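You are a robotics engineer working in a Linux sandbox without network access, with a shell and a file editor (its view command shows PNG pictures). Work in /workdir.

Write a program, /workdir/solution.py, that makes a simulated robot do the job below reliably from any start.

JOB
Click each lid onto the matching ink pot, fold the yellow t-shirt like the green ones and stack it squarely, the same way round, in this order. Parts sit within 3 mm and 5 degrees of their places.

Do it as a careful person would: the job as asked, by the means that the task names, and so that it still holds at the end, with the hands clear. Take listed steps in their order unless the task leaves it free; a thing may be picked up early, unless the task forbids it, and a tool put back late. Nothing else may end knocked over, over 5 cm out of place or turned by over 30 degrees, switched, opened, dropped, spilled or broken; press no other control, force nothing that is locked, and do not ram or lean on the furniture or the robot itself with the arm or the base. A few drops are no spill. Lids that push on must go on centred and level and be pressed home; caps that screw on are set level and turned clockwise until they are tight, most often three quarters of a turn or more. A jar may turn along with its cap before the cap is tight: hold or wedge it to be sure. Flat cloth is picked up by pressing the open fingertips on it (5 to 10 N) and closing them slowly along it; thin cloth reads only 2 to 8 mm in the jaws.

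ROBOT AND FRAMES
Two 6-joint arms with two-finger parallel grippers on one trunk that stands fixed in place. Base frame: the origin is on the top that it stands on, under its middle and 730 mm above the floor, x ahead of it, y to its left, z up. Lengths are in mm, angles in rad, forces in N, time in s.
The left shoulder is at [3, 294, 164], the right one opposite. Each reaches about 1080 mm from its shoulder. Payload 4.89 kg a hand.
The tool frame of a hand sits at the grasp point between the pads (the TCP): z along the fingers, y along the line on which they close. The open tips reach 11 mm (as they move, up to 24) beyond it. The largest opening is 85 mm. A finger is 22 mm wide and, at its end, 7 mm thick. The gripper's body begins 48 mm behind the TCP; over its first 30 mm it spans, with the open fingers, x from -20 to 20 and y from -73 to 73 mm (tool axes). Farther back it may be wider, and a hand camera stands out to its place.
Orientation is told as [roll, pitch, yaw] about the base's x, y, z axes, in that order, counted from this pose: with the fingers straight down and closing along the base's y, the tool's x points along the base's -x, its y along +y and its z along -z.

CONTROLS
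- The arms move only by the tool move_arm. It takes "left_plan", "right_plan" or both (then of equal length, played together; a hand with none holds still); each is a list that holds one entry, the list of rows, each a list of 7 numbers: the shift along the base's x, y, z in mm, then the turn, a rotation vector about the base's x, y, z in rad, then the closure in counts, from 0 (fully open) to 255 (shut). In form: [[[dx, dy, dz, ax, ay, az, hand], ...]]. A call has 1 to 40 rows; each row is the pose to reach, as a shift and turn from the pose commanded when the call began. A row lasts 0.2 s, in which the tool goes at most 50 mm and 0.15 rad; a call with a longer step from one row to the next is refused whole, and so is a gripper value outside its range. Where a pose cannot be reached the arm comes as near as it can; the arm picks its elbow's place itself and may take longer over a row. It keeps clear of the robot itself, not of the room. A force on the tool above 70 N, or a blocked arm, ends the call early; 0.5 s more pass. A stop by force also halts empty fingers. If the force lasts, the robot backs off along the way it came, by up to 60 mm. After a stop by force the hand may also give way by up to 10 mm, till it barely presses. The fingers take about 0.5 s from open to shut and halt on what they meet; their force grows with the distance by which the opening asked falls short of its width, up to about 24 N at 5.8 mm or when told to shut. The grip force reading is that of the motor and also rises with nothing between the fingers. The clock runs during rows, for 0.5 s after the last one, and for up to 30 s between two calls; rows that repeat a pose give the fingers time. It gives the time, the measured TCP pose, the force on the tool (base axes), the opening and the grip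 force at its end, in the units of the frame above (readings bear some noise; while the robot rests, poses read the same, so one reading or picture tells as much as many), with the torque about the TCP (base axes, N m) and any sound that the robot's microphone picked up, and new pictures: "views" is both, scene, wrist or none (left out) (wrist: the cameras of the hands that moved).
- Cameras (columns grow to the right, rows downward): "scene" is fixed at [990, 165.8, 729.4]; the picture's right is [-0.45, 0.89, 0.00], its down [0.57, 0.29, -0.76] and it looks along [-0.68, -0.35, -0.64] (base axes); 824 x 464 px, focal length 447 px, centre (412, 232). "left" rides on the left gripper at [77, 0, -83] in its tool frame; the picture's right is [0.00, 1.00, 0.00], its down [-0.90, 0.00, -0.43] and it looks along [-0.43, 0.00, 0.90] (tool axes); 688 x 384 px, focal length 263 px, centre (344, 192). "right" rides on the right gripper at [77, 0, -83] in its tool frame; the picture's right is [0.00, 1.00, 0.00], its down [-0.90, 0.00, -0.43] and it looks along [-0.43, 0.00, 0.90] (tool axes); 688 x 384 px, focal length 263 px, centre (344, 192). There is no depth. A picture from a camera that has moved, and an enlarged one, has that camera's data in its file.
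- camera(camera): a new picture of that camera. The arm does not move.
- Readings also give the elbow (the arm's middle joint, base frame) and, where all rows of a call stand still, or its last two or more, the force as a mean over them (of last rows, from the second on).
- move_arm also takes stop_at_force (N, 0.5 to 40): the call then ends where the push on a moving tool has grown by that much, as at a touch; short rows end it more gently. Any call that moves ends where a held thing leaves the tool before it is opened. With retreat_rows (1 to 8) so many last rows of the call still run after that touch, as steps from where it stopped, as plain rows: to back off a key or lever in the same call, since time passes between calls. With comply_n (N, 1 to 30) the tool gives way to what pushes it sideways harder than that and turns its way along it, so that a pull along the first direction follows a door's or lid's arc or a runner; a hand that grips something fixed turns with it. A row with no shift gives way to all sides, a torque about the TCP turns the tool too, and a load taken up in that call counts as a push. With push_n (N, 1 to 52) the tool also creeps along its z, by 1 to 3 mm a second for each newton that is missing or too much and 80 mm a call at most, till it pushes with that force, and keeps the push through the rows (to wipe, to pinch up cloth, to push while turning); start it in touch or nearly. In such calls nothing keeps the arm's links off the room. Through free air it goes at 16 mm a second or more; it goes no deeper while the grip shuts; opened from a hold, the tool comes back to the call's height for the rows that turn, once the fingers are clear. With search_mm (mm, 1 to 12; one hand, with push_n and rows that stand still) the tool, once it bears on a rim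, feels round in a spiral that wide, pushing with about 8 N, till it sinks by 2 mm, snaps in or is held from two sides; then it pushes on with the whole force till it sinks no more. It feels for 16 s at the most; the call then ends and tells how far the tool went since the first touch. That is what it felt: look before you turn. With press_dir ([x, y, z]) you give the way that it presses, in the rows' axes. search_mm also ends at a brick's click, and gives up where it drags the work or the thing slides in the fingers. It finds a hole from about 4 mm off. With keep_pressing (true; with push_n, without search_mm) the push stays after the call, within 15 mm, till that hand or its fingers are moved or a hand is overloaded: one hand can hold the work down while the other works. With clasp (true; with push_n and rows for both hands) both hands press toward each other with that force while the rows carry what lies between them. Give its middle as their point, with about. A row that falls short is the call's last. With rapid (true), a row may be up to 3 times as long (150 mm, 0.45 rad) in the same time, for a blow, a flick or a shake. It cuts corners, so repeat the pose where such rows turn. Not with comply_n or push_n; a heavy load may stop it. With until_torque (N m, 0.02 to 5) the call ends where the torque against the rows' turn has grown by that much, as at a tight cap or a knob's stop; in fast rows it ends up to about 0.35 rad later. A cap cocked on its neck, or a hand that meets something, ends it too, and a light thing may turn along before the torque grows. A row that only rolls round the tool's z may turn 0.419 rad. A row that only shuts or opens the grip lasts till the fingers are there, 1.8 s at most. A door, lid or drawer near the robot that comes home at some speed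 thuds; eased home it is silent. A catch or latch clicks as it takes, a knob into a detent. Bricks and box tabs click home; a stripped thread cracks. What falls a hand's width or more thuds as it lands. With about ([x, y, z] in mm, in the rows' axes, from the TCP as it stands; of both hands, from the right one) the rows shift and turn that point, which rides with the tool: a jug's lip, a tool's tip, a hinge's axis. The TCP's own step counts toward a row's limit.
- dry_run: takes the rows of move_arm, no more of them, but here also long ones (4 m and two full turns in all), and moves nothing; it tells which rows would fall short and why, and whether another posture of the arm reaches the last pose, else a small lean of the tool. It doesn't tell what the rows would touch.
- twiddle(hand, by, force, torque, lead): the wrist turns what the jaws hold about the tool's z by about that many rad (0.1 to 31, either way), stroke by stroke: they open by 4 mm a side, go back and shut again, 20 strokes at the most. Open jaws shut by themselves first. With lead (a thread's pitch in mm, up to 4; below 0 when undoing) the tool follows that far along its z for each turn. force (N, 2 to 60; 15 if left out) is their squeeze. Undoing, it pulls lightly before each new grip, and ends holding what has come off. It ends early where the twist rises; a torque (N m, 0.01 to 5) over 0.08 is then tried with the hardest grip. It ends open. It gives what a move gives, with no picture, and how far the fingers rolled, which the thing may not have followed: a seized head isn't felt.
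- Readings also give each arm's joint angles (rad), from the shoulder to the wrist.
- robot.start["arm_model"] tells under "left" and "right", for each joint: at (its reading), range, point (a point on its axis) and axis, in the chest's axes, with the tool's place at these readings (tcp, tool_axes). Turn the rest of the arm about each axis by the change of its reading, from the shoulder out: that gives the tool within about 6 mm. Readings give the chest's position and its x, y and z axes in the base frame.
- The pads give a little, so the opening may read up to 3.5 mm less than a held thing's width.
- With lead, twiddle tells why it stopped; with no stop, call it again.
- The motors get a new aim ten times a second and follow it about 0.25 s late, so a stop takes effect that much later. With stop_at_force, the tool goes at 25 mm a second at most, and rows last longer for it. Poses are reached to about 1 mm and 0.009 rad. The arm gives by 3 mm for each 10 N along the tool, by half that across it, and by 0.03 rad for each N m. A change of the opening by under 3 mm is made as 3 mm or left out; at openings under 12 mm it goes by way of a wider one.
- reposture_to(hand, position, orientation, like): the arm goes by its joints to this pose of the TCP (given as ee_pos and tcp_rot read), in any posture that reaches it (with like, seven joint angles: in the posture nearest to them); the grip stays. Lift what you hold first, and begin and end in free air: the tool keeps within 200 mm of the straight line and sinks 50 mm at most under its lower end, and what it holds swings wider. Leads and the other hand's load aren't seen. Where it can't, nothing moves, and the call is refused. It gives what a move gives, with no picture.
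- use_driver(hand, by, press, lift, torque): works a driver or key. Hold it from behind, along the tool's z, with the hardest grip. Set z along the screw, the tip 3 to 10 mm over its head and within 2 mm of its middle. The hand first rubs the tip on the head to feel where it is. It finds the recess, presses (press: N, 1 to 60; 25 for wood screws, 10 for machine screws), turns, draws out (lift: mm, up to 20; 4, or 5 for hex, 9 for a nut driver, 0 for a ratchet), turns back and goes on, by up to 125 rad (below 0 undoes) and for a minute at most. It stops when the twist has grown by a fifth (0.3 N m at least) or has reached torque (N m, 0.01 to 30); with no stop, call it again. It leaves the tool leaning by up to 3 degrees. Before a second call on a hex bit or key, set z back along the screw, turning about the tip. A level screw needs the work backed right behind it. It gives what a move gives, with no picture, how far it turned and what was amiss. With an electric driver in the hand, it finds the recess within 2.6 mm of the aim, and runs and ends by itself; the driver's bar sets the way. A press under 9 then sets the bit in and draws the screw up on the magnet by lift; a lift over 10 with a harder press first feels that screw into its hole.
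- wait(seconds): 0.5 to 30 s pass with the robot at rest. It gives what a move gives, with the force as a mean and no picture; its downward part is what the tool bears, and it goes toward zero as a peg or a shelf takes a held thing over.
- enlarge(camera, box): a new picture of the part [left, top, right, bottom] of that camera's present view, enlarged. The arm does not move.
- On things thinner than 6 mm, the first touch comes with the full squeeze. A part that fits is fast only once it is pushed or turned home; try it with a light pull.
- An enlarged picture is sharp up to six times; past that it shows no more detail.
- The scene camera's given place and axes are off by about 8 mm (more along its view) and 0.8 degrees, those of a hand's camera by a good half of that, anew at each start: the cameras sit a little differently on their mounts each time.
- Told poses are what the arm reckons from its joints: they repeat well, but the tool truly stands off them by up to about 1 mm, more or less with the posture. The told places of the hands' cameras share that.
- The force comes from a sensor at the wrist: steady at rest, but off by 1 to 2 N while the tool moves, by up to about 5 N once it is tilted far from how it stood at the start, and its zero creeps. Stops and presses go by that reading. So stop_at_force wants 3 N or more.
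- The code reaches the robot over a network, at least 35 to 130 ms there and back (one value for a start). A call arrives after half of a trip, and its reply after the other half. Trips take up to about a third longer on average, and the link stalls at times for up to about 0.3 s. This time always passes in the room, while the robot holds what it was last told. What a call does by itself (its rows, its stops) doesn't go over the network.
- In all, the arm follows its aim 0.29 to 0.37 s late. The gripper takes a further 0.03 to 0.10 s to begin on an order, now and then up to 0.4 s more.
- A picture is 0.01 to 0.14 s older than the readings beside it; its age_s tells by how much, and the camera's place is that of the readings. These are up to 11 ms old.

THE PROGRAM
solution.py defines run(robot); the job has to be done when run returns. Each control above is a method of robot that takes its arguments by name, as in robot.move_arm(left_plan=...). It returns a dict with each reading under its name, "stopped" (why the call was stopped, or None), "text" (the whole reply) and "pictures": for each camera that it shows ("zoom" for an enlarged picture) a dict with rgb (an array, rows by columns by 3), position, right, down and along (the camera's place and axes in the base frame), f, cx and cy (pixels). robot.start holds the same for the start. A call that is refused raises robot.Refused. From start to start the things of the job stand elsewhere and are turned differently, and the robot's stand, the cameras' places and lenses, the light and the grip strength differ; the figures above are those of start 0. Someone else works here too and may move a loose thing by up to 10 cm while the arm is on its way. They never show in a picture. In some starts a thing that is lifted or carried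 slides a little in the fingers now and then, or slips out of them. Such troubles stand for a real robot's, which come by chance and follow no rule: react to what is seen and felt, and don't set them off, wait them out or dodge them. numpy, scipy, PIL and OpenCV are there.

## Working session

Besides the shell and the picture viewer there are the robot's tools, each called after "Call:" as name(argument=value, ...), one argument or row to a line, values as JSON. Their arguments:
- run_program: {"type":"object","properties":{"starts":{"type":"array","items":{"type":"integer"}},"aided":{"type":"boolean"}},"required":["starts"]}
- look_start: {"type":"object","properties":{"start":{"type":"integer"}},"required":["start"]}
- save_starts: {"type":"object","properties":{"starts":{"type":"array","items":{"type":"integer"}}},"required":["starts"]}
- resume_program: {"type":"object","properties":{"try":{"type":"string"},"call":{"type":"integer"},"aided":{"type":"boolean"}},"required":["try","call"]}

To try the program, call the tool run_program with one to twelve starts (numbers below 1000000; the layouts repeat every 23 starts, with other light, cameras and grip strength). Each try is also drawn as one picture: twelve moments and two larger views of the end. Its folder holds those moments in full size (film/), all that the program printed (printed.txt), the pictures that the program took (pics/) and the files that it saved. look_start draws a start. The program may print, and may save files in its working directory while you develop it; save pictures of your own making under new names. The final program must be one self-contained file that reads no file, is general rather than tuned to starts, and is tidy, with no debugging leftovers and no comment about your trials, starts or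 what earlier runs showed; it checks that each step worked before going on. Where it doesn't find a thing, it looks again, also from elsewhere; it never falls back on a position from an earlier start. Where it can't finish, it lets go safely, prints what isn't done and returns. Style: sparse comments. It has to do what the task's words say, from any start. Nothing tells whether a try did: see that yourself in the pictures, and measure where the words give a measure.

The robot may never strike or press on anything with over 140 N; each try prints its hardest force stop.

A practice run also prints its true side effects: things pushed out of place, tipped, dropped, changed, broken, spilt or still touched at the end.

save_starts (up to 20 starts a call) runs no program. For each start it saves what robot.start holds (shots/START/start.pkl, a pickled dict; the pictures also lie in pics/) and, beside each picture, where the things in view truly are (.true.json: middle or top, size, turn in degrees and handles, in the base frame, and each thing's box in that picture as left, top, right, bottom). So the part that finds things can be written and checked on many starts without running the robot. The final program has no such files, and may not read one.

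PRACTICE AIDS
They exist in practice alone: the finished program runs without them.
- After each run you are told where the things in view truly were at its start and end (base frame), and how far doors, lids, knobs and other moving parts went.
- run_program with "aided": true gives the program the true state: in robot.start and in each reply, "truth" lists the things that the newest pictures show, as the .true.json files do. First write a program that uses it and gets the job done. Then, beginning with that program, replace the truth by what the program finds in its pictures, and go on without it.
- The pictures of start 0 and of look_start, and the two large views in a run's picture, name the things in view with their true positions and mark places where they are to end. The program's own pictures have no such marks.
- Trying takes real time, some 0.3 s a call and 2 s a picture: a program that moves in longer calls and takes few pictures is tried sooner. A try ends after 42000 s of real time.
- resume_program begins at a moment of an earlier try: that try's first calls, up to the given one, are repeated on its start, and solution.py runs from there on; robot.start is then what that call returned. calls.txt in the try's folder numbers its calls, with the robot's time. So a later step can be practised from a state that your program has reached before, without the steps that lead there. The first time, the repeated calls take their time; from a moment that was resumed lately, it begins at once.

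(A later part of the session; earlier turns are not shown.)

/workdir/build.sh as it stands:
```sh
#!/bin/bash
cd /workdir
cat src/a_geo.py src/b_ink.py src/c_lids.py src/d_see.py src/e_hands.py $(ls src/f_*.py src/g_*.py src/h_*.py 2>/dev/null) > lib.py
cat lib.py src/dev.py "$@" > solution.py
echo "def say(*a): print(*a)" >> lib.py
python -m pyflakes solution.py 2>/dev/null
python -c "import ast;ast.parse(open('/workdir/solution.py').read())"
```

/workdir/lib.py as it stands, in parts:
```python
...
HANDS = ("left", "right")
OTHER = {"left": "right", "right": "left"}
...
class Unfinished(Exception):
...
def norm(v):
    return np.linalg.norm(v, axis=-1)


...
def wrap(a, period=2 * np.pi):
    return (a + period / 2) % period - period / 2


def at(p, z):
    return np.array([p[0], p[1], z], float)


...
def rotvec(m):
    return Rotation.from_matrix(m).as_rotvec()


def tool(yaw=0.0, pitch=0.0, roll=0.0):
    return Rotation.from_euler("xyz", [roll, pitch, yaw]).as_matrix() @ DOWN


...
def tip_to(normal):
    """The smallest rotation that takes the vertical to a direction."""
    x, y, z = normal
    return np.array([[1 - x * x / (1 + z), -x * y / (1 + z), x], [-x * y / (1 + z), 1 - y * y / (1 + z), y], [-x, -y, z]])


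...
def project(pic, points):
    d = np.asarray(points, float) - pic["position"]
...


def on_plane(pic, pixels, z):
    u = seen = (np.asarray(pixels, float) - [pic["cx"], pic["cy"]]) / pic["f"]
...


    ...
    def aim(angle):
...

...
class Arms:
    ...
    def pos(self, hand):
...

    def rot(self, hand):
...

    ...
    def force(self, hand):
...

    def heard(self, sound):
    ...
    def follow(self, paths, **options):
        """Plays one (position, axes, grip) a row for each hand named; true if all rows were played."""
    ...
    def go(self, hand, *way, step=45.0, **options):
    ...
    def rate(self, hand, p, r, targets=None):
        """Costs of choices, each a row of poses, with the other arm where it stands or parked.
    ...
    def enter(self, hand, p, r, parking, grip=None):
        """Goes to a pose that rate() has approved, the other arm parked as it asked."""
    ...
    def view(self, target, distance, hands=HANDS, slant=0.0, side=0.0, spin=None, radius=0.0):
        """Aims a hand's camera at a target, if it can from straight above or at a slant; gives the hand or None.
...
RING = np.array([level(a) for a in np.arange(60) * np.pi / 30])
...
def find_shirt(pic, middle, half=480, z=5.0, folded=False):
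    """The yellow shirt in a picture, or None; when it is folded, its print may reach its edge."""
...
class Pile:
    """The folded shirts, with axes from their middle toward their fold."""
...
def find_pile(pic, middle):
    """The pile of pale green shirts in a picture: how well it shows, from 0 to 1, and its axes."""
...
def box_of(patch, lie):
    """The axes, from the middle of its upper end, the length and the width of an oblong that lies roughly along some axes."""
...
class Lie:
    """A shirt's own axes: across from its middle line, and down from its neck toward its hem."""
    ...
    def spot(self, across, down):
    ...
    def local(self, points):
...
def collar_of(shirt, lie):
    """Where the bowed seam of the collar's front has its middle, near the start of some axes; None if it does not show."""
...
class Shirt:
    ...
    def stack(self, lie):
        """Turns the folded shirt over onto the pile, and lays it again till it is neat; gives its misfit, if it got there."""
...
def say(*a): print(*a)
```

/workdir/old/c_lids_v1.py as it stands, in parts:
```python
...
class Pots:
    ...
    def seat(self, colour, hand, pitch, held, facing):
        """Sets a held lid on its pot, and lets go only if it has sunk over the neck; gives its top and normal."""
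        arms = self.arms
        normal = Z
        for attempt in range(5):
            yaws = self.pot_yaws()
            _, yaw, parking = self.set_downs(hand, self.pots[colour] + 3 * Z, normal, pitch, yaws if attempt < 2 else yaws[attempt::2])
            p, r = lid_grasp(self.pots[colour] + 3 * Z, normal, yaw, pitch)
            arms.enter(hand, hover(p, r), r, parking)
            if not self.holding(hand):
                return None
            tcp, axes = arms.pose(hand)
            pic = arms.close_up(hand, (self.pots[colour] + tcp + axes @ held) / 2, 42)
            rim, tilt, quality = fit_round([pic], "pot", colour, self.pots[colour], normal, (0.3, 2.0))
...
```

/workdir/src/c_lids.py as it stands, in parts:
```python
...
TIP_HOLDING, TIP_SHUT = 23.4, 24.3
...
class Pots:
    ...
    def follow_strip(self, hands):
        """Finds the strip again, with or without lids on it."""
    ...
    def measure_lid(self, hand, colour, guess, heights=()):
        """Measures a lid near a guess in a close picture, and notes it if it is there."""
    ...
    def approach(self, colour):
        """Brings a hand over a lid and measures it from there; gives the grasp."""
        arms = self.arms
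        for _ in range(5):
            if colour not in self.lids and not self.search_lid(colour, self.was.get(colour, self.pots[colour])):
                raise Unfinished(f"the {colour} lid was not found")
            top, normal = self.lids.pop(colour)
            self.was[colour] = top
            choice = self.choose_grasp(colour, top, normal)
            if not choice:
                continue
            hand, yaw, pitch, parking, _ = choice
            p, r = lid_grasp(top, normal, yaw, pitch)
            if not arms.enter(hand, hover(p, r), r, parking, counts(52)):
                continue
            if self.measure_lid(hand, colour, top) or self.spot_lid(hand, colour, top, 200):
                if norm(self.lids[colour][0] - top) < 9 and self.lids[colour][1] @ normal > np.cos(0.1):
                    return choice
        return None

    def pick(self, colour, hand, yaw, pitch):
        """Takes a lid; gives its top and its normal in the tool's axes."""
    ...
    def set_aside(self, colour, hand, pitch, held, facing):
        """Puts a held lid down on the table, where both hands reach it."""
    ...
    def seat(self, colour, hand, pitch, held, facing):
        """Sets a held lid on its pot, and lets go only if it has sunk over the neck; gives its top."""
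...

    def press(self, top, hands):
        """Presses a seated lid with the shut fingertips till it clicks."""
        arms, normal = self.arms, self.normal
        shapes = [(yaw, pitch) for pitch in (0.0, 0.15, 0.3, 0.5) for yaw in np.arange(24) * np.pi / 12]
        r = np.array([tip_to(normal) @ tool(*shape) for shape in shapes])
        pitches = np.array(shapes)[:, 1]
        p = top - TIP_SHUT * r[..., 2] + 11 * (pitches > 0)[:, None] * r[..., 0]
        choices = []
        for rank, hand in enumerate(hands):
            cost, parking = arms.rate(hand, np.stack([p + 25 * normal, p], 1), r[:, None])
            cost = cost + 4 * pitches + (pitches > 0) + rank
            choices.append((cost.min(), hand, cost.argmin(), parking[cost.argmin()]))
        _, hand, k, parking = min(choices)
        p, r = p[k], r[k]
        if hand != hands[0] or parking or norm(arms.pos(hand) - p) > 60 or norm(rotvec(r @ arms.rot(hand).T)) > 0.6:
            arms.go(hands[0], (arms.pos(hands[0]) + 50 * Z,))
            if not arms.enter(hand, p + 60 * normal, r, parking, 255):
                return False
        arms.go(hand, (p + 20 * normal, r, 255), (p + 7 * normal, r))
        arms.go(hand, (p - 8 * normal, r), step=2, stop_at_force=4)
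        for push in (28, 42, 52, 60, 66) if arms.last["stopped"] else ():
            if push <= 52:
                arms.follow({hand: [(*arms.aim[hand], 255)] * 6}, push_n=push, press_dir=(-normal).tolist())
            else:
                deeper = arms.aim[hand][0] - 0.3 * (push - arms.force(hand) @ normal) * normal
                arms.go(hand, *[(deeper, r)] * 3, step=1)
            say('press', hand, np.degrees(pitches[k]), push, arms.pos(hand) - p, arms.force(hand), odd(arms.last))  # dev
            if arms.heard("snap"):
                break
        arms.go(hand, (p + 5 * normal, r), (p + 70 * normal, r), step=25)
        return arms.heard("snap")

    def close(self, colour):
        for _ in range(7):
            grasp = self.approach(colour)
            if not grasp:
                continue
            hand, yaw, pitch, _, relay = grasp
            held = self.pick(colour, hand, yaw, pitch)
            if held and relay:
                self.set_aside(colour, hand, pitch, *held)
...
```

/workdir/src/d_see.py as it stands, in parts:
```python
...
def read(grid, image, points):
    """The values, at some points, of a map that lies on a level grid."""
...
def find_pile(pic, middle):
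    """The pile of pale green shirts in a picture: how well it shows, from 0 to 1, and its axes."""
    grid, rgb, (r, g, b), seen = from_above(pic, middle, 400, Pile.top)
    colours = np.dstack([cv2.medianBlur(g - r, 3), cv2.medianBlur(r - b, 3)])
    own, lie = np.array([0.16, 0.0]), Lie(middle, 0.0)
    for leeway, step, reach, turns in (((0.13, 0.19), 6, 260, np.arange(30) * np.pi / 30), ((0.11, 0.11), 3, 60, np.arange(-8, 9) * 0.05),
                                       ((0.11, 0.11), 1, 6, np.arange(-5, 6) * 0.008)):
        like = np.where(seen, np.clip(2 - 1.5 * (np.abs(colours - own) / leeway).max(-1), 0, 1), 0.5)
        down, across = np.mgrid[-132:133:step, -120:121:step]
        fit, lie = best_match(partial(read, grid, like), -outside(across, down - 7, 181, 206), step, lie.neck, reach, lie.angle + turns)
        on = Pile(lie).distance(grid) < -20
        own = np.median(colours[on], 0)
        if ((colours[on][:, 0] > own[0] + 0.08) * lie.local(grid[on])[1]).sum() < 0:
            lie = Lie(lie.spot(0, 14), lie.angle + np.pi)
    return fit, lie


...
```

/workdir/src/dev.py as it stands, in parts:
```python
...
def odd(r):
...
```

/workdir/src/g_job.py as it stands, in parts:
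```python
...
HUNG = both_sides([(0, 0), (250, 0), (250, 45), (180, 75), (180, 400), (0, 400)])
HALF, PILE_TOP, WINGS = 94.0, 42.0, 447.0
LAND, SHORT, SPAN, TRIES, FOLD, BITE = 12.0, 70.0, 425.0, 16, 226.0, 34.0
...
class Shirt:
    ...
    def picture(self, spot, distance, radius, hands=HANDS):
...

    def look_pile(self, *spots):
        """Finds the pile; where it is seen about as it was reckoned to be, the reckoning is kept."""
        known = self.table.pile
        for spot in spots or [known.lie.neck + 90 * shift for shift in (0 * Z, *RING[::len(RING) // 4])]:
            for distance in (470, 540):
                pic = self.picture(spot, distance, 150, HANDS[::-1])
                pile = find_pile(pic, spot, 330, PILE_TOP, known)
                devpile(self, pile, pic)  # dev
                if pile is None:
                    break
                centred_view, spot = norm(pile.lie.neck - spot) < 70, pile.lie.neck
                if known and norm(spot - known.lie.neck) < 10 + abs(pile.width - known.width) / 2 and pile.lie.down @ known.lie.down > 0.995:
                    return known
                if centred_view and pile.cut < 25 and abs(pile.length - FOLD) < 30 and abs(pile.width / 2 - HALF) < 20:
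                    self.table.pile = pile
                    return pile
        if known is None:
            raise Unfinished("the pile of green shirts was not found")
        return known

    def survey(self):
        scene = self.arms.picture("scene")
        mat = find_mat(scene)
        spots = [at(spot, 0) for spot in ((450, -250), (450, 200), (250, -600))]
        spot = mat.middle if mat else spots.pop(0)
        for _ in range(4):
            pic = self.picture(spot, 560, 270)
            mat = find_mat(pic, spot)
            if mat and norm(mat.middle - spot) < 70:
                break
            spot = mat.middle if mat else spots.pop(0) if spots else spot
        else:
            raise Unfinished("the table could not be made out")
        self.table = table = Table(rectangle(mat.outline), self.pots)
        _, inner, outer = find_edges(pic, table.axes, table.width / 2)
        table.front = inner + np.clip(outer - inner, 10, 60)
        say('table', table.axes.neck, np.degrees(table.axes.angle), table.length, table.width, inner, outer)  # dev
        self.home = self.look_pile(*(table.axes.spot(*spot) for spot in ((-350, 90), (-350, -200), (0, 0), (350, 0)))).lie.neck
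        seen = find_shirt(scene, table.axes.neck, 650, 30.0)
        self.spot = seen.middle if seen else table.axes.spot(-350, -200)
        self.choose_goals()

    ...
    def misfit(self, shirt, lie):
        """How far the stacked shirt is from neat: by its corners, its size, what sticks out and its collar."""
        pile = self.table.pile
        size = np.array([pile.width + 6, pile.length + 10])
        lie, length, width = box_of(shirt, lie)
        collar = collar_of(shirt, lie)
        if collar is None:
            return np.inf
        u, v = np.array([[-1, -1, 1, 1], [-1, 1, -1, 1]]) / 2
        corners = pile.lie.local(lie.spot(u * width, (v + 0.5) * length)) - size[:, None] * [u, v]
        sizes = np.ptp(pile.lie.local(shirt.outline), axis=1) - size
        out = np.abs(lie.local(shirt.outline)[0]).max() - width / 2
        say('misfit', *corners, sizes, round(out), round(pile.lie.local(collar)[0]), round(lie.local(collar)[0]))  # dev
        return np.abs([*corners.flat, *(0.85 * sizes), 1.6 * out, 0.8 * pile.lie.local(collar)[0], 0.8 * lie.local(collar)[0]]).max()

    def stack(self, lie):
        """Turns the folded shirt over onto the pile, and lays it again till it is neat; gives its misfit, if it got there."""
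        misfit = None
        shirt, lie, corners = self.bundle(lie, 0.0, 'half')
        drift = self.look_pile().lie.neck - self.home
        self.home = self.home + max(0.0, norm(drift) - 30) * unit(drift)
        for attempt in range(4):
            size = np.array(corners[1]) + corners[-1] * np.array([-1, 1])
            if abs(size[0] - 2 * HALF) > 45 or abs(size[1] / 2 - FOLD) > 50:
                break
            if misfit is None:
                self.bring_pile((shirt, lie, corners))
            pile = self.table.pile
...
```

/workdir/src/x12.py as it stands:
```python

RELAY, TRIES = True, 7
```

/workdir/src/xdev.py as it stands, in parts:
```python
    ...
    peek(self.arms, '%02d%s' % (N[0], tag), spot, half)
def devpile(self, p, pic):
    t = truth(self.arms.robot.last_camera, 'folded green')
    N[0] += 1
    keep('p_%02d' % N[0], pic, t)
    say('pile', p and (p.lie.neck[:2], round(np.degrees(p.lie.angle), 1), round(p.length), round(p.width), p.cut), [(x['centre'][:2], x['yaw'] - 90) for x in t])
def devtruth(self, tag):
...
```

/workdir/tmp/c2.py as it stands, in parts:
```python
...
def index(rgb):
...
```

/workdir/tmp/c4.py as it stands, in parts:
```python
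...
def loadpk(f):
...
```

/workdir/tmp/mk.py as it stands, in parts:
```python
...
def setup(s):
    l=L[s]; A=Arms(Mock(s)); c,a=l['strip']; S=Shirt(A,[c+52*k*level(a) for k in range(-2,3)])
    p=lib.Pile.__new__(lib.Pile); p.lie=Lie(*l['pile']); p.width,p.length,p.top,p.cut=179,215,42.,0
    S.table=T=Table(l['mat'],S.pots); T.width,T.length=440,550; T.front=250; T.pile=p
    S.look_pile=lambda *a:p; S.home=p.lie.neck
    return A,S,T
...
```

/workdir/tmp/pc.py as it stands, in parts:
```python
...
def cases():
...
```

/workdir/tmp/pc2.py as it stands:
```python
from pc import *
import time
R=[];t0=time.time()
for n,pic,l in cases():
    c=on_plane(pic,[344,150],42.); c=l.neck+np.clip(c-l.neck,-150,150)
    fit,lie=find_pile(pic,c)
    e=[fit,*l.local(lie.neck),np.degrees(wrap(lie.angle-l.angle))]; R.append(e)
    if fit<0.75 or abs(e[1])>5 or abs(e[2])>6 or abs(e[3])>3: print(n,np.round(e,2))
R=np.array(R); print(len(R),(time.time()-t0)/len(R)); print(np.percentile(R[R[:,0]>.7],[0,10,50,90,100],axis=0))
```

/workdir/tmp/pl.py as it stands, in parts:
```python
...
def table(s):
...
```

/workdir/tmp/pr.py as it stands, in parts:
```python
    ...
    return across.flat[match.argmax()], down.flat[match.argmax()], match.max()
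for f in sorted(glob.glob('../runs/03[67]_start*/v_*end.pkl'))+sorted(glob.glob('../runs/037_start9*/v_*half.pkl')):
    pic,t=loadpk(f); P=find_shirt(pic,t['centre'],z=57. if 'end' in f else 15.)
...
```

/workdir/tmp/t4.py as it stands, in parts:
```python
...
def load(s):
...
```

View /workdir/tmp/a.png

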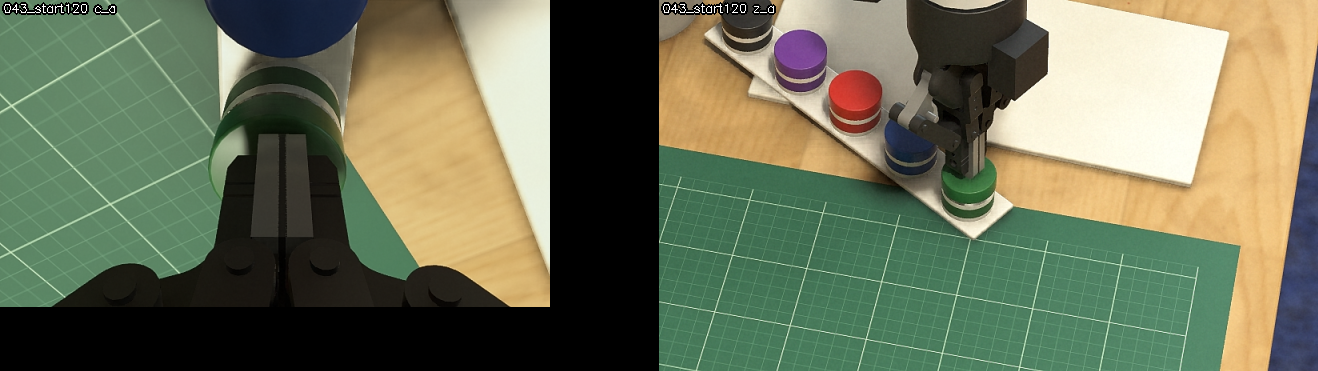

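```bash
cd /workdir && python - <<'EOF'
import re
p='src/c_lids.py'; s=open(p).read()
s=s.replace('''        for _ in range(5):
            if colour not in self.lids and not self.search_lid''','''        for attempt in range(5):
            if colour not in self.lids and not self.search_lid''')
s=s.replace("self.lids[colour][1] @ normal > np.cos(0.1):","self.lids[colour][1] @ normal > np.cos(0.1 + 0.05 * attempt):")
a=s.index('    def press(self')
s=s[:a]+'''    def press(self, top, hands):
        """Presses the middle of a seated lid with the edge of the shut fingertips till it clicks."""
        arms, normal = self.arms, self.normal
        shapes = np.array([(yaw, pitch) for pitch in (0.15, 0.3, 0.5) for yaw in np.arange(24) * np.pi / 12])
        r = np.array([tip_to(normal) @ tool(*shape) for shape in shapes])
        p = top - TIP_SHUT * r[..., 2] + 10 * r[..., 0]
        choices = []
        for rank, hand in enumerate(hands):
            cost, parking = arms.rate(hand, np.stack([p + 25 * normal, p], 1), r[:, None])
            cost = cost + 4 * shapes[:, 1] + rank
            choices.append((cost.min(), hand, cost.argmin(), parking[cost.argmin()]))
        _, hand, k, parking = min(choices)
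        p, r = p[k], r[k]
        if hand != hands[0] or parking or norm(arms.pos(hand) - p) > 60 or norm(rotvec(r @ arms.rot(hand).T)) > 0.6:
            arms.go(hands[0], (arms.pos(hands[0]) + 50 * Z,))
            if not arms.enter(hand, p + 60 * normal, r, parking, 255):
                return False
        arms.go(hand, (p + 20 * normal, r, 255), (p + 7 * normal, r))
        arms.go(hand, (p - 8 * normal, r), step=2, stop_at_force=4)
        for push in (28, 42, 52) if arms.last["stopped"] else ():
            arms.follow({hand: [(*arms.aim[hand], 255)] * 6}, push_n=push, press_dir=(-normal).tolist())
            say('press', hand, np.degrees(shapes[k, 1]), push, arms.pos(hand) - p, arms.force(hand), odd(arms.last))  # dev
            if arms.heard("snap"):
                break
        arms.go(hand, (p + 5 * normal, r), (p + 70 * normal, r), step=25)
        return arms.heard("snap")

    def click(self, colour, top, hand):
        """Presses a seated lid home, measuring it anew where it has not clicked; false if it is no longer on its pot."""
        for _ in range(4):
            if self.press(top, (hand, OTHER[hand])):
                return True
            self.follow_strip(HANDS)
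            top = self.pots[colour] + 3 * Z
            hand = self.arms.view(top, 190, HANDS, 0.4) or hand
            if not self.measure_lid(hand, colour, top):
                return False
            top = self.lids.pop(colour)[0]
        raise Unfinished(f"the {colour} lid has not clicked on")

    def close(self, colour):
        for _ in range(7):
            grasp = self.approach(colour)
            if not grasp:
                continue
            hand, yaw, pitch, _, relay = grasp
            held = self.pick(colour, hand, yaw, pitch)
            if held and relay:
                self.set_aside(colour, hand, pitch, *held)
            top = self.seat(colour, hand, pitch, *held) if held and not relay else None
            if top is not None:
                self.closed.add(colour)
                if self.click(colour, top, hand):
                    return
                self.closed.remove(colour)
        raise Unfinished(f"the {colour} lid is not on its pot")
'''
open(p,'w').write(s)
p='src/d_see.py'; s=open(p).read()
s=s.replace('''    for leeway, step, reach, turns in (((0.13, 0.19), 6, 260, np.arange(30) * np.pi / 30), ((0.11, 0.11), 3, 60, np.arange(-8, 9) * 0.05),
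                                       ((0.11, 0.11), 1, 6, np.arange(-5, 6) * 0.008)):
''','''    searches = (((0.13, 0.19), 6, 260, np.arange(30) * np.pi / 30), (0.11, 3, 60, np.arange(60) * np.pi / 60),
                (0.11, 1, 6, np.arange(-5, 6) * 0.008))
    for leeway, step, reach, turns in searches:
''')
open(p,'w').write(s)
EOF
./build.sh src/xdev.py src/x12.py; cd tmp; python pc2.py
```

```text
37.94_33 [ 0.87  5.68 -8.15  1.08]
38.119_13 [ 0.74 -0.06  0.54  1.92]
38.120_03 [ 0.38 22.13 -4.95 -3.  ]
38.136_06 [ 0.84  5.66 -0.66  1.54]
80 0.45901606380939486
[[ 0.74 -4.46 -8.15 -2.46]
 [ 0.8  -2.44 -3.54 -1.95]
 [ 0.83  0.55 -1.67 -0.92]
 [ 0.86  3.47  0.21  1.  ]
 [ 0.89  5.68  0.65  1.92]]
```

```bash
cd /workdir/tmp && python - <<'EOF'
from pc import *
ims=[]
for n,pic,l in cases():
    if n in ('38.120_03','38.119_13','37.94_33','38.136_06'):
        c=on_plane(pic,[344,150],42.); c=l.neck+np.clip(c-l.neck,-150,150)
        fit,lie=find_pile(pic,c)
        im=pic['rgb'][...,::-1].copy()
        for L,col in ((lie,(0,0,255)),(l,(255,0,0))):
            pts=project(pic,L.spot(np.array([-93,93,93,-93.]),np.array([-112,-112,112,112.]))+42*Z)
            cv2.polylines(im,[pts.astype(np.int32)],True,col,1)
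        cv2.putText(im,n,(5,15),0,0.5,(255,255,255)); ims.append(im)
cv2.imwrite('a.png',np.vstack([np.hstack(ims[:2]),np.hstack(ims[2:])]))
EOF
```

```text
(no output)
```

View /workdir/tmp/a.png

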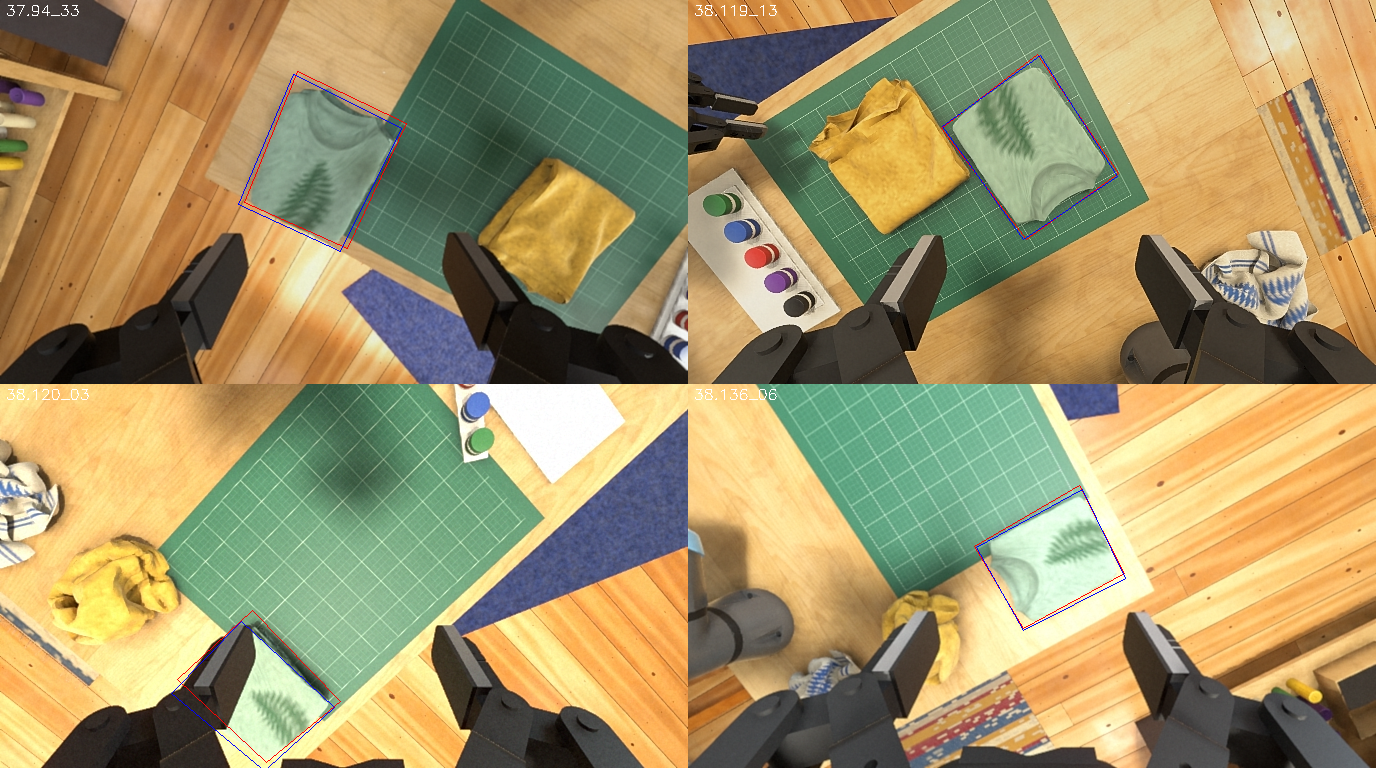

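```bash
cd /workdir && python - <<'EOF'
p='src/g_job.py'; s=open(p).read()
a=s.index('    def look_pile'); b=s.index('    def survey')
s=s[:a]+'''    def look_pile(self, *spots):
        """Finds the pile near some spots, or near where it is reckoned to be."""
        best, most = None, 0.55
        for spot in spots or self.table.pile.lie.neck + 150 * np.vstack([0 * Z, RING[::20]]):
            for distance in (470, 500, 540):
                pic = self.picture(spot, distance, 150, HANDS[::-1])
                fit, lie = find_pile(pic, spot)
                devpile(self, fit, lie, pic)  # dev
                fit, spot = min(fit, 1.05 - min(norm(lie.neck - spot), 90) / 200), lie.neck
                if fit > most:
                    best, most = lie, fit
                if not 0.3 < fit < 0.7:
                    break
            if most >= 0.7:
                break
        if best is None:
            raise Unfinished("the pile of green shirts was not found")
        self.table.pile = Pile(best)
        return best.neck

'''+s[b:]
s=s.replace("((-350, 90), (-350, -200), (0, 0), (350, 0)))).lie.neck","((-350, 90), (-350, -200), (0, 0), (350, 0))))")
s=s.replace("drift = self.look_pile().lie.neck - self.home","drift = self.look_pile() - self.home")
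s=s.replace("HALF, PILE_TOP, WINGS = 94.0, 42.0, 447.0","HALF, WINGS = 94.0, 447.0")
s=s.replace("size = np.array([pile.width + 6, pile.length + 10])","size = np.array([pile.width + 3, pile.length + 3])")
open(p,'w').write(s)
p='src/xdev.py'; s=open(p).read()
s=s.replace("def devpile(self, p, pic):","def devpile(self, fit, lie, pic):").replace("say('pile', p and (p.lie.neck[:2], round(np.degrees(p.lie.angle), 1), round(p.length), round(p.width), p.cut),","say('pile', round(fit, 2), lie.neck[:2], round(np.degrees(wrap(lie.angle)), 1),")
open(p,'w').write(s)
p='tmp/mk.py'; s=open(p).read()
s=s.replace("p=lib.Pile.__new__(lib.Pile); p.lie=Lie(*l['pile']); p.width,p.length,p.top,p.cut=179,215,42.,0","p=lib.Pile(Lie(*l['pile']))").replace("S.look_pile=lambda *a:p;","S.look_pile=lambda *a:p.lie.neck;")
open(p,'w').write(s)
EOF
grep -n PILE_TOP src/*.py | grep -v "src/x[0-9]"; ./build.sh src/xdev.py src/x12.py; cd tmp; cat en.py ms.py; python ms.py 038; python en.py 038 end 300 0
```

```text
# en.py RUN tag : last picture with this tag for every start, with the pile's outline
from mv import *
import glob,re
run,tag=sys.argv[1:3]; H=int(sys.argv[3]) if len(sys.argv)>3 else 250; which=int(sys.argv[4]) if len(sys.argv)>4 else -1
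ims=[]
for d in sorted(glob.glob('../runs/%s_start*'%run),key=lambda d:int(d.split('start')[-1])):
    fs=sorted(glob.glob(d+'/v_*%s.pkl'%tag))
    if not fs: continue
    f=fs[which]; pic,t=pickle.load(open(f,'rb')); z=58 if tag=='end' else 10
    c=t[0]['centre'] if t else find_shirt(pic,pic['position'],z=z).middle
    half=160 if tag in('end','half') else 250
    im=plan(f,c[:2],half=half,z=z,cell=2*half/H)[:H,:H].copy()
    cv2.putText(im,'%s n%d z%d'%(d.split('start')[-1],len(fs),t[0]['top_z'] if t else 0),(3,13),0,.45,(255,255,255),1); ims.append(im)
cols=1500//H; ims+=[0*ims[0]]*(-len(ims)%cols)
cv2.imwrite('a.png',np.vstack([np.hstack(ims[i:i+cols]) for i in range(0,len(ims),cols)]))
from grid import *
import re
def parse(l):
    return {h:(np.array(eval('['+p+']')),float(w)) for h,p,w,f in re.findall(r"'(left|right)': \(array\(\[([^\]]*)\]\), ([-\d.]+), array\(\[([^\]]*)\]\)",l)}
for d in sorted(glob.glob('../runs/%s_start*'%sys.argv[1]),key=lambda d:int(d.split('start')[-1])):
    fs=sorted(glob.glob(d+'/v_*side.pkl'))
    if not fs: continue
    pic,t=loadpk(fs[-1]); P=find_shirt(pic,t['centre'],z=5.)
    oc=np.array(t['own_corners']); neck=np.array(t['neck'])
    lie,L,W=box_of(P,Lie(neck,heading(oc[:2].mean(0)-neck)))
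    a,dn=lie.local(P.points*[1,1,0])
    ed=np.array([extent(a,dn,r) for r in (60,140,230,330,410)])
    log=open(d+'/log.txt').read().split('\n'); i=max(k for k,l in enumerate(log) if '] strip' in l); j=next(k for k in range(i,len(log)) if ' half ' in log[k])
    mv=[parse(l) for l in log[i:j] if '] move' in l]
    print(d.split('start')[-1],'neck %.0f'%-lie.local(neck)[0],'L',(-ed[:,0]).round().astype(int),'R',(-ed[:,1]).round().astype(int),'hands',[[int(-lie.local(m[h][0])[0]) for h in HANDS] for m in mv[:1]+mv[-1:]],end=' ')
    pic,t=loadpk(sorted(glob.glob(d+'/v_*half.pkl'))[0]); P=find_shirt(pic,t['centre'],z=15.)
    a,dn=lie.local(P.points*[1,1,0]); ed=np.array([extent(a,dn,r) for r in (45,80,140,195)])
    print('| neck %.0f'%-lie.local(np.array(t['neck']))[0],'L',(-ed[:,0]).round().astype(int),'R',(-ed[:,1]).round().astype(int))
115 neck -8 L [91 93 93 94 92] R [-97 -91 -93 -95 -95] hands [[76, -82], [89, -86]] | neck -8 L [106 106 106 103] R [-94 -93 -90 -92]
118 neck -8 L [95 92 87 80 70] R [-94 -93 -87 -78 -74] hands [[54, -62], [73, -73]] | neck -10 L [98 92 94 96] R [-89 -96 -91 -88]
119 neck -2 L [87 90 93 95 94] R [-90 -89 -93 -95 -92] hands [[79, -80], [88, -87]] | neck -2 L [101  99  97  91] R [-91 -92 -94 -95]
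123 neck -2 L [91 96 99 91 78] R [-92 -95 -95 -93 -82] hands [[64, -71], [81, -82]] | neck -1 L [102 103 100 102] R [-94 -93 -95 -94]
124 neck 7 L [77 83 91 94 76] R [-79 -85 -90 -92 -88] hands [[68, -74], [86, -86]] | neck 6 L [ 98 101 100  97] R [-104  -87  -90  -91]
127 neck -0 L [88 92 95 94 84] R [-89 -92 -91 -94 -92] hands [[70, -78], [88, -87]] | neck -0 L [104 101  99  93] R [-88 -91 -91 -92]
128 neck 2 L [92 90 90 93 90] R [-91 -90 -90 -91 -88] hands [[74, -75], [89, -86]] | neck 2 L [107 107 105  99] R [-89 -90 -89 -93]
130 neck -1 L [93 91 91 94 87] R [-88 -93 -93 -89 -89] hands [[-72, 71], [-85, 85]] | neck -0 L [91 93 92 93] R [ -92  -94  -95 -100]
131 neck -3 L [90 89 89 84 91] R [-88 -89 -95 -85 -74] hands [[-59, 70], [-75, 78]] | neck -3 L [92 87 88 88] R [ -88  -90 -100 -102]
135 neck -2 L [ 97  98 103 102  98] R [ -99  -96 -100 -102 -106] hands [[83, -91], [89, -88]] | neck -2 L [104 108 107 104] R [ -99  -98  -99 -100]
```

View /workdir/tmp/a.png

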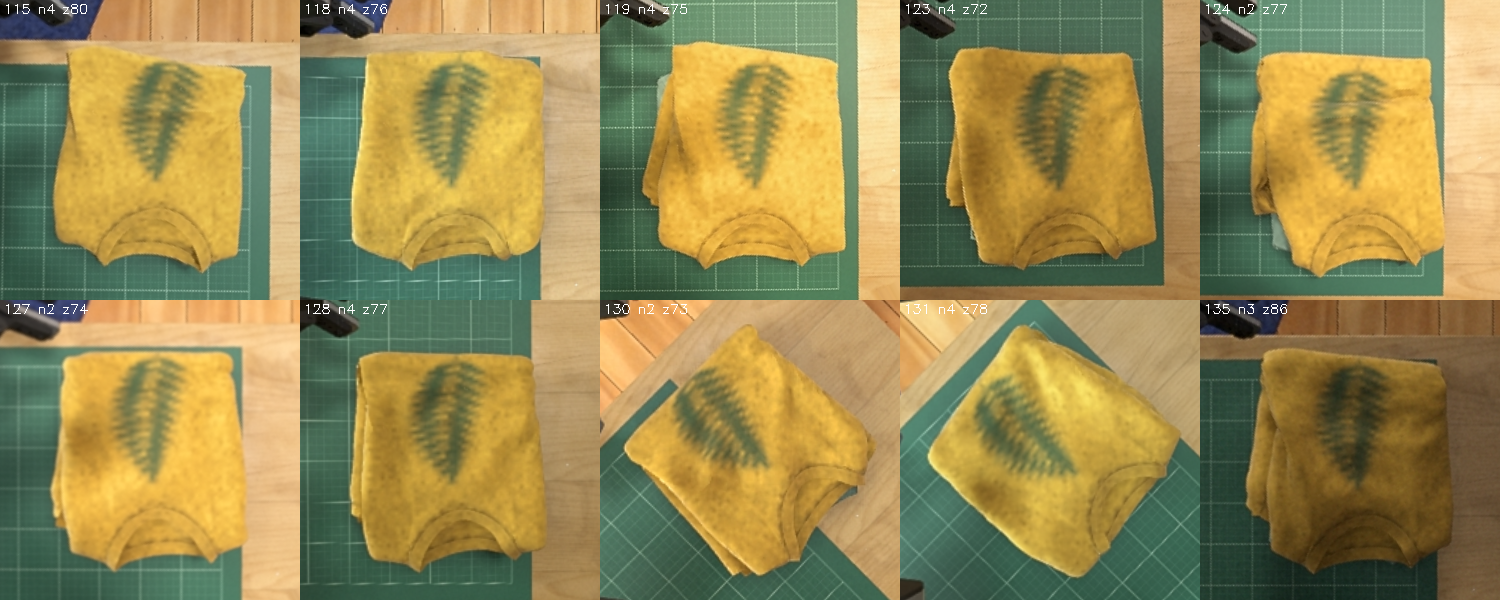

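```bash
cd /workdir/tmp && python zz.py 037 end 280; grep -h "truth laid\|truth home" ../runs/037_*/log.txt | cut -c1-170 | head -30
```

```text
[8602] truth laid corners [[84.0, 123.0], [101.0, -78.0], [-84.0, -102.0], [-87.0, 104.0]] neck [  11.8 -100.4] top 78.0 [([577.0, -462.0], 5.0), ([566.0, -461.0], 2.0)]
[8727] truth home corners [[84.0, 123.0], [102.0, -78.0], [-84.0, -101.0], [-87.0, 104.0]] neck [  12.5 -100.2] top 78.0 [([699.0, -602.0], 6.0), ([688.0, -604.0], 3.0)]
[5128] truth laid corners [[86.0, 110.0], [80.0, -96.0], [-109.0, -90.0], [-101.0, 102.0]] neck [ -21.3 -105.8] top 74.0 [([470.0, -486.0], 2.0), ([471.0, -490.0], -1.0)]
[5692] truth laid corners [[99.0, 111.0], [104.0, -82.0], [-107.0, -106.0], [-98.0, 102.0]] neck [ -5.6 -96.3] top 76.0 [([470.0, -486.0], 2.0), ([471.0, -490.0], -1.0)]
[5840] truth home corners [[100.0, 110.0], [103.0, -84.0], [-109.0, -105.0], [-96.0, 102.0]] neck [ -6.3 -96.5] top 76.0 [([484.0, -601.0], 7.0), ([483.0, -606.0], 5.0)]
[4173] truth laid corners [[89.0, 117.0], [87.0, -108.0], [-96.0, -98.0], [-93.0, 102.0]] neck [   1.8 -111.1] top 79.0 [([552.0, -399.0], 3.0), ([552.0, -402.0], 0.0)]
[4289] truth home corners [[89.0, 116.0], [85.0, -108.0], [-97.0, -98.0], [-94.0, 104.0]] neck [  -0.3 -111.6] top 79.0 [([565.0, -550.0], 6.0), ([565.0, -556.0], 5.0)]
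[4627] truth laid corners [[107.0, -81.0], [-89.0, -99.0], [-88.0, 108.0], [79.0, 116.0]] neck [  20. -102.] top 83.0 [([577.0, -371.0], 0.0), ([577.0, -371.0], -3.0)]
[4869] truth home corners [[107.0, -80.0], [-89.0, -101.0], [-91.0, 106.0], [77.0, 116.0]] neck [  20.8 -102.7] top 83.0 [([669.0, -629.0], 1.0), ([667.0, -629.0], -1.0)]
[9118] truth laid corners [[119.0, -76.0], [-55.0, -112.0], [-69.0, 101.0], [103.0, 111.0]] neck [  36.1 -114. ] top 76.0 [([531.0, -480.0], -3.0), ([521.0, -471.0], -5.0
[9181] truth home corners [[106.0, -90.0], [-55.0, -111.0], [-68.0, 102.0], [104.0, 110.0]] neck [  35.  -114.3] top 77.0 [([537.0, -633.0], 3.0), ([523.0, -629.0], 1.0)]
[4928] truth laid corners [[89.0, 105.0], [98.0, -96.0], [-86.0, -95.0], [-75.0, 105.0]] neck [  -5.5 -106.9] top 79.0 [([474.0, -435.0], -4.0), ([475.0, -434.0], -6.0)]
[5071] truth home corners [[87.0, 106.0], [98.0, -95.0], [-86.0, -95.0], [-77.0, 106.0]] neck [  -6. -107.] top 79.0 [([469.0, -608.0], 0.0), ([470.0, -609.0], -2.0)]
[3849] truth laid corners [[89.0, -112.0], [-91.0, -102.0], [-80.0, 106.0], [99.0, 108.0]] neck [   2.4 -112.1] top 78.0 [([494.0, -435.0], -7.0), ([495.0, -431.0], -10.0
[4118] truth home corners [[89.0, -111.0], [-91.0, -100.0], [-81.0, 108.0], [98.0, 109.0]] neck [   2.3 -111.9] top 78.0 [([568.0, -622.0], -6.0), ([563.0, -617.0], -7.0)
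[8105] truth laid corners [[76.0, 117.0], [95.0, -84.0], [-86.0, -103.0], [-91.0, 95.0]] neck [  10.3 -101.6] top 77.0 [([561.0, -419.0], 3.0), ([549.0, -417.0], 1.0)]
[8180] truth home corners [[95.0, -83.0], [-85.0, -103.0], [-91.0, 95.0], [76.0, 117.0]] neck [  10.8 -100.8] top 77.0 [([657.0, -597.0], 1.0), ([647.0, -595.0], -1.0)]
[5080] truth laid corners [[109.0, -80.0], [-71.0, -104.0], [-91.0, 95.0], [92.0, 113.0]] neck [  15.4 -103.3] top 86.0 [([471.0, -483.0], 3.0), ([471.0, -487.0], 0.0)]
[5205] truth home corners [[93.0, 112.0], [109.0, -81.0], [-73.0, -103.0], [-91.0, 96.0]] neck [  15. -104.] top 86.0 [([484.0, -635.0], 6.0), ([483.0, -640.0], 4.0)]
[4672] truth laid corners [[96.0, -93.0], [-87.0, -87.0], [-95.0, 98.0], [95.0, 112.0]] neck [-13.3 -96.2] top 76.0 [([594.0, -414.0], 4.0), ([592.0, -418.0], 2.0)]
[4915] truth home corners [[95.0, 112.0], [95.0, -93.0], [-87.0, -88.0], [-96.0, 98.0]] neck [-14. -96.] top 77.0 [([672.0, -626.0], 6.0), ([668.0, -630.0], 4.0)]
[4716] truth laid corners [[85.0, 115.0], [95.0, -97.0], [-61.0, -112.0], [-86.0, 100.0]] neck [  -5.1 -104.1] top 78.0 [([608.0, -408.0], 6.0), ([607.0, -414.0], 3.0)]
[4926] truth home corners [[86.0, 113.0], [94.0, -98.0], [-61.0, -112.0], [-86.0, 99.0]] neck [  -6.3 -104.5] top 77.0 [([662.0, -621.0], 7.0), ([659.0, -627.0], 5.0)]
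[4400] truth laid corners [[97.0, 119.0], [90.0, -88.0], [-96.0, -80.0], [-92.0, 100.0]] neck [ -1.7 -95. ] top 83.0 [([616.0, -384.0], -1.0), ([617.0, -385.0], -3.0)]
[4548] truth home corners [[96.0, 119.0], [89.0, -88.0], [-98.0, -79.0], [-93.0, 102.0]] neck [ -3.7 -94.2] top 83.0 [([618.0, -598.0], 2.0)]
```

View /workdir/tmp/a.png

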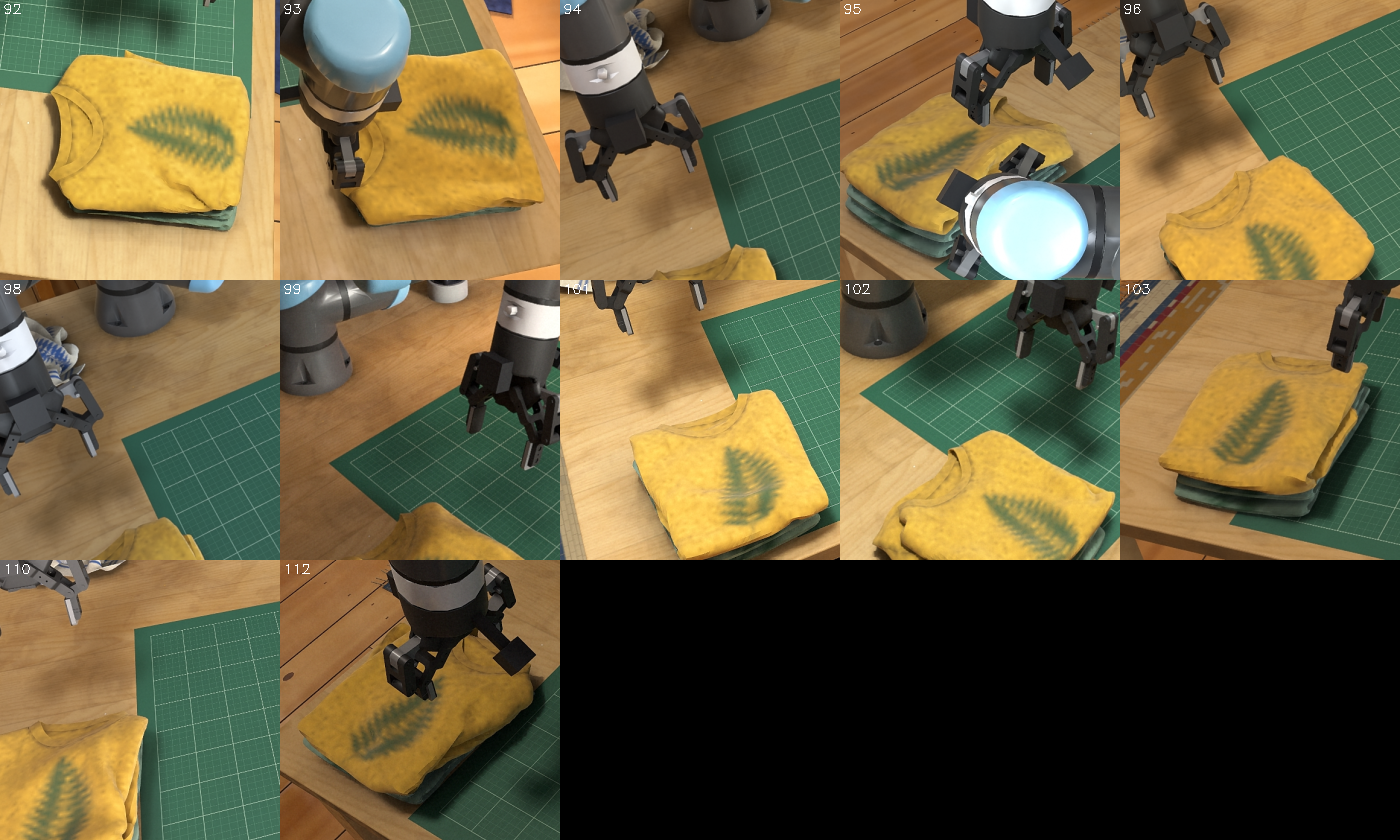

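```bash
cd /workdir/tmp && cat > mf.py <<'EOF'
# mf.py RUN [index] : neatness of lays against the true pile
from grid import *
import re
which=int(sys.argv[2]) if len(sys.argv)>2 else 0
for d in sorted(glob.glob('../runs/%s_start*'%sys.argv[1]),key=lambda d:int(d.split('start')[-1])):
    fs=sorted(glob.glob(d+'/v_*end.pkl'))
    if not fs: continue
    pic,t=loadpk(fs[which]); P=find_shirt(pic,t['centre'],z=57.,folded=True)
    l=[l for l in open(d+'/log.txt') if 'truth laid' in l][which]
    g=eval(l[l.index('[(['):]); tp=Lie(g[0][0],np.radians(g[0][1]))
    lie,L,W=box_of(P,tp)
    a,dn=tp.local(P.outline*[1,1,0]); c=collar_of(P,lie)
    mid=tp.local(lie.spot(0,L/2))
    print('%4s'%d.split('start')[-1],'edges',np.round([-a.min()-94.5,a.max()-94.5,-dn.min()-114.5,dn.max()-114.5]).astype(int),'box %.0f x %.0f'%(W,L),'true size',t['size'],'yaw %+.0f'%wrap(t['yaw']-g[0][1],90),'ang %+.1f'%np.degrees(wrap(lie.angle-tp.angle)),'mid %+.0f %+.0f'%mid,'true %+.0f %+.0f'%tp.local(at(t['centre'],0)),'out %.0f'%(np.abs(lie.local(P.outline)[0]).max()-W/2),'collar',c is not None and round(lie.local(c)[0]),'top',t['top_z'])
EOF
python mf.py 038 | grep -v "^collar"; python - <<'EOF'
import pickle,glob
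pic,t=pickle.load(open(sorted(glob.glob('/workdir/runs/038_start128/v_*end.pkl'))[0],'rb')); print(t)
pic,t=pickle.load(open(sorted(glob.glob('/workdir/runs/038_start128/p_*.pkl'))[0],'rb')); print(t)
EOF
```

```text
[{'name': 'yellow t-shirt', 'centre': [488.0, -441.0, 54.0], 'corners': [[584.0, -346.0, 50.0], [368.0, -360.0, 48.0], [388.0, -541.0, 70.0], [580.0, -531.0, 57.0]], 'top_z': 77.0, 'own_corners': [[396.0, -518.0, 67.0], [411.0, -366.0, 51.0], [459.0, -473.0, 62.0], [455.0, -412.0, 49.0]], 'lies_open': 0.3, 'neck': [376.0, -459.0, 43.0]}]
[{'name': 'folded green t-shirt', 'centre': [610.0, -588.0, 31.0], 'size': [189.0, 229.0, 21.0], 'yaw': 94.0, 'tilt': 0, 'foot_top_z': [21.0, 42.0]}, {'name': 'folded green t-shirt', 'centre': [609.0, -594.0, 10.0], 'size': [189.0, 229.0, 21.0], 'yaw': 92.0, 'tilt': 0, 'foot_top_z': [-2.0, 22.0]}]Traceback (most recent call last):
  File "/workdir/tmp/mf.py", line 14, in <module>
    print('%4s'%d.split('start')[-1],'edges',np.round([-a.min()-94.5,a.max()-94.5,-dn.min()-114.5,dn.max()-114.5]).astype(int),'box %.0f x %.0f'%(W,L),'true size',t['size'],'yaw %+.0f'%wrap(t['yaw']-g[0][1],90),'ang %+.1f'%np.degrees(wrap(lie.angle-tp.angle)),'mid %+.0f %+.0f'%mid,'true %+.0f %+.0f'%tp.local(at(t['centre'],0)),'out %.0f'%(np.abs(lie.local(P.outline)[0]).max()-W/2),'collar',c is not None and round(lie.local(c)[0]),'top',t['top_z'])
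                                                                                                                                                                   ~^^^^^^^^
KeyError: 'size'
```

```bash
cd /workdir/tmp && sed -i "s/'true size',t\['size'\],'yaw %+.0f'%wrap(t\['yaw'\]-g\[0\]\[1\],90),//" mf.py && python mf.py 038 | grep -v "^collar"; python mf.py 037 | grep -v "^collar"; python st.py 038 moves
```

```text
 115 edges [ 8  1 -8  9] box 191 x 220 ang -0.4 mid -4 +3 true -2 +17 out 4 collar -14 top 80.0
 118 edges [-4 19  0 -1] box 197 x 229 ang -3.7 mid +9 -3 true +10 +9 out 3 collar -12 top 76.0
 119 edges [18  8 -4 18] box 199 x 234 ang -9.1 mid -8 +6 true -13 +16 out 11 collar -18 top 75.0
 123 edges [18 12  0  5] box 204 x 226 ang +2.6 mid -3 -1 true -3 +9 out 9 collar -14 top 72.0
 124 edges [3 8 0 9] box 194 x 234 ang +0.0 mid +2 +1 true -3 +17 out 4 collar -14 top 77.0
 127 edges [ 7  9 -2 -1] box 196 x 228 ang -1.9 mid +0 -1 true -0 +10 out 4 collar -12 top 74.0
 128 edges [ 6 10 -1  2] box 198 x 227 ang -2.3 mid -0 -3 true -3 +10 out 4 collar -16 top 77.0
 130 edges [11 10 -9 -2] box 201 x 218 ang -1.0 mid -2 +2 true -3 +13 out 5 collar -12 top 73.0
 131 edges [ 9  9 -1 -9] box 201 x 216 ang +0.9 mid -0 -6 true +2 -0 out 4 collar 0 top 78.0
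 135 edges [15 14 -1  6] box 206 x 229 ang +0.6 mid -1 +1 true +2 +16 out 6 collar -20 top 86.0
  92 edges [ 2 13  1  4] box 190 x 231 ang +0.5 mid +2 -0 true +4 +14 out 10 collar -10 top 79.0
  93 edges [-3  7  2  4] box 189 x 229 ang +1.9 mid +5 -1 true +7 +8 out 3 collar 2 top 78.0
  94 edges [-1  1 -3  5] box 180 x 221 ang -4.5 mid +0 +2 true +2 +13 out 3 collar 6 top 77.0
  95 edges [ 1  8 -1  8] box 184 x 221 ang -5.2 mid +1 -0 true +4 +13 out 4 collar 2 top 86.0
  96 edges [ 5 18 -6  7] box 200 x 228 ang +0.0 mid +6 +4 true +6 +17 out 7 collar -24 top 76.0
  98 edges [-4 11 -3  5] box 189 x 225 ang -2.7 mid +6 -2 true +7 +14 out 3 collar -16 top 78.0
  99 edges [  3   0 -10  15] box 180 x 226 ang +2.6 mid -2 +9 true +2 +20 out 2 collar -2 top 83.0
 101 edges [-3  9 -7 11] box 185 x 224 ang -2.6 mid +4 +6 true +4 +15 out 5 collar 10 top 78.0
 102 edges [20 15 -1  2] box 214 x 226 ang -2.0 mid -5 -2 true -11 +10 out 7 collar -20 top 74.0
 103 edges [ 5  4  1 10] box 188 x 234 ang +1.4 mid -2 +1 true -1 +12 out 7 collar 2 top 79.0
 110 edges [ 0 10 -4  4] box 184 x 223 ang -6.1 mid +1 +4 true +2 +14 out 6 collar 4 top 83.0
 112 edges [-6 22  8  4] box 195 x 238 ang +1.0 mid +14 -5 true +20 +8 out 5 collar 32 top 76.0
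115 c2.8 l[0,0.3,0.6,0.5]@426,-73,6 w6.4 r[1,0,0,1]@400,-235,7 w7.3
118 c2.7 l[1,0.6,0.6,0.5]@429,-88,9 w7.2 r[1,0,0,1]@396,-237,7 w7.5
119 c3.9 l[0,0.6,0.8,0.5]@565,-119,6 w6.5 r[1,0,0,1]@579,-274,7 w8.3
120 
123 c2.7 l[0,0.3,0.6,0.5]@557,-115,7 w6.3 r[1,0,0,1]@572,-277,7 w7.2
124 c2.8 l[0,0.3,0.6,0.5]@588,-138,5 w7.1 r[1,0,0,1]@581,-296,7 w8.1
127 c3.9 l[0,0.6,0.8,0.5]@513,-124,8 w7.5 r[1,0,0,1]@523,-277,7 w8.1
128 c2.7 l[0,0.6,0.6,0.5]@488,-145,7 w7.1 r[1,0,0,1]@483,-301,7 w8.0
130 c1.3 l[0,0.3,0.3,1]@331,21,6 w6.8 r[1,0,0,0.5]@451,-83,7 w7.2
131 c1.4 l[0,0.3,0.3,1]@354,-0,6 w6.2 r[1,0,0,0.5]@466,-116,8 w8.6
135 c3.9 l[0,0.6,0.8,0.5]@434,-106,7 w6.5 r[1,0,0,1]@417,-279,8 w6.5
136 
```

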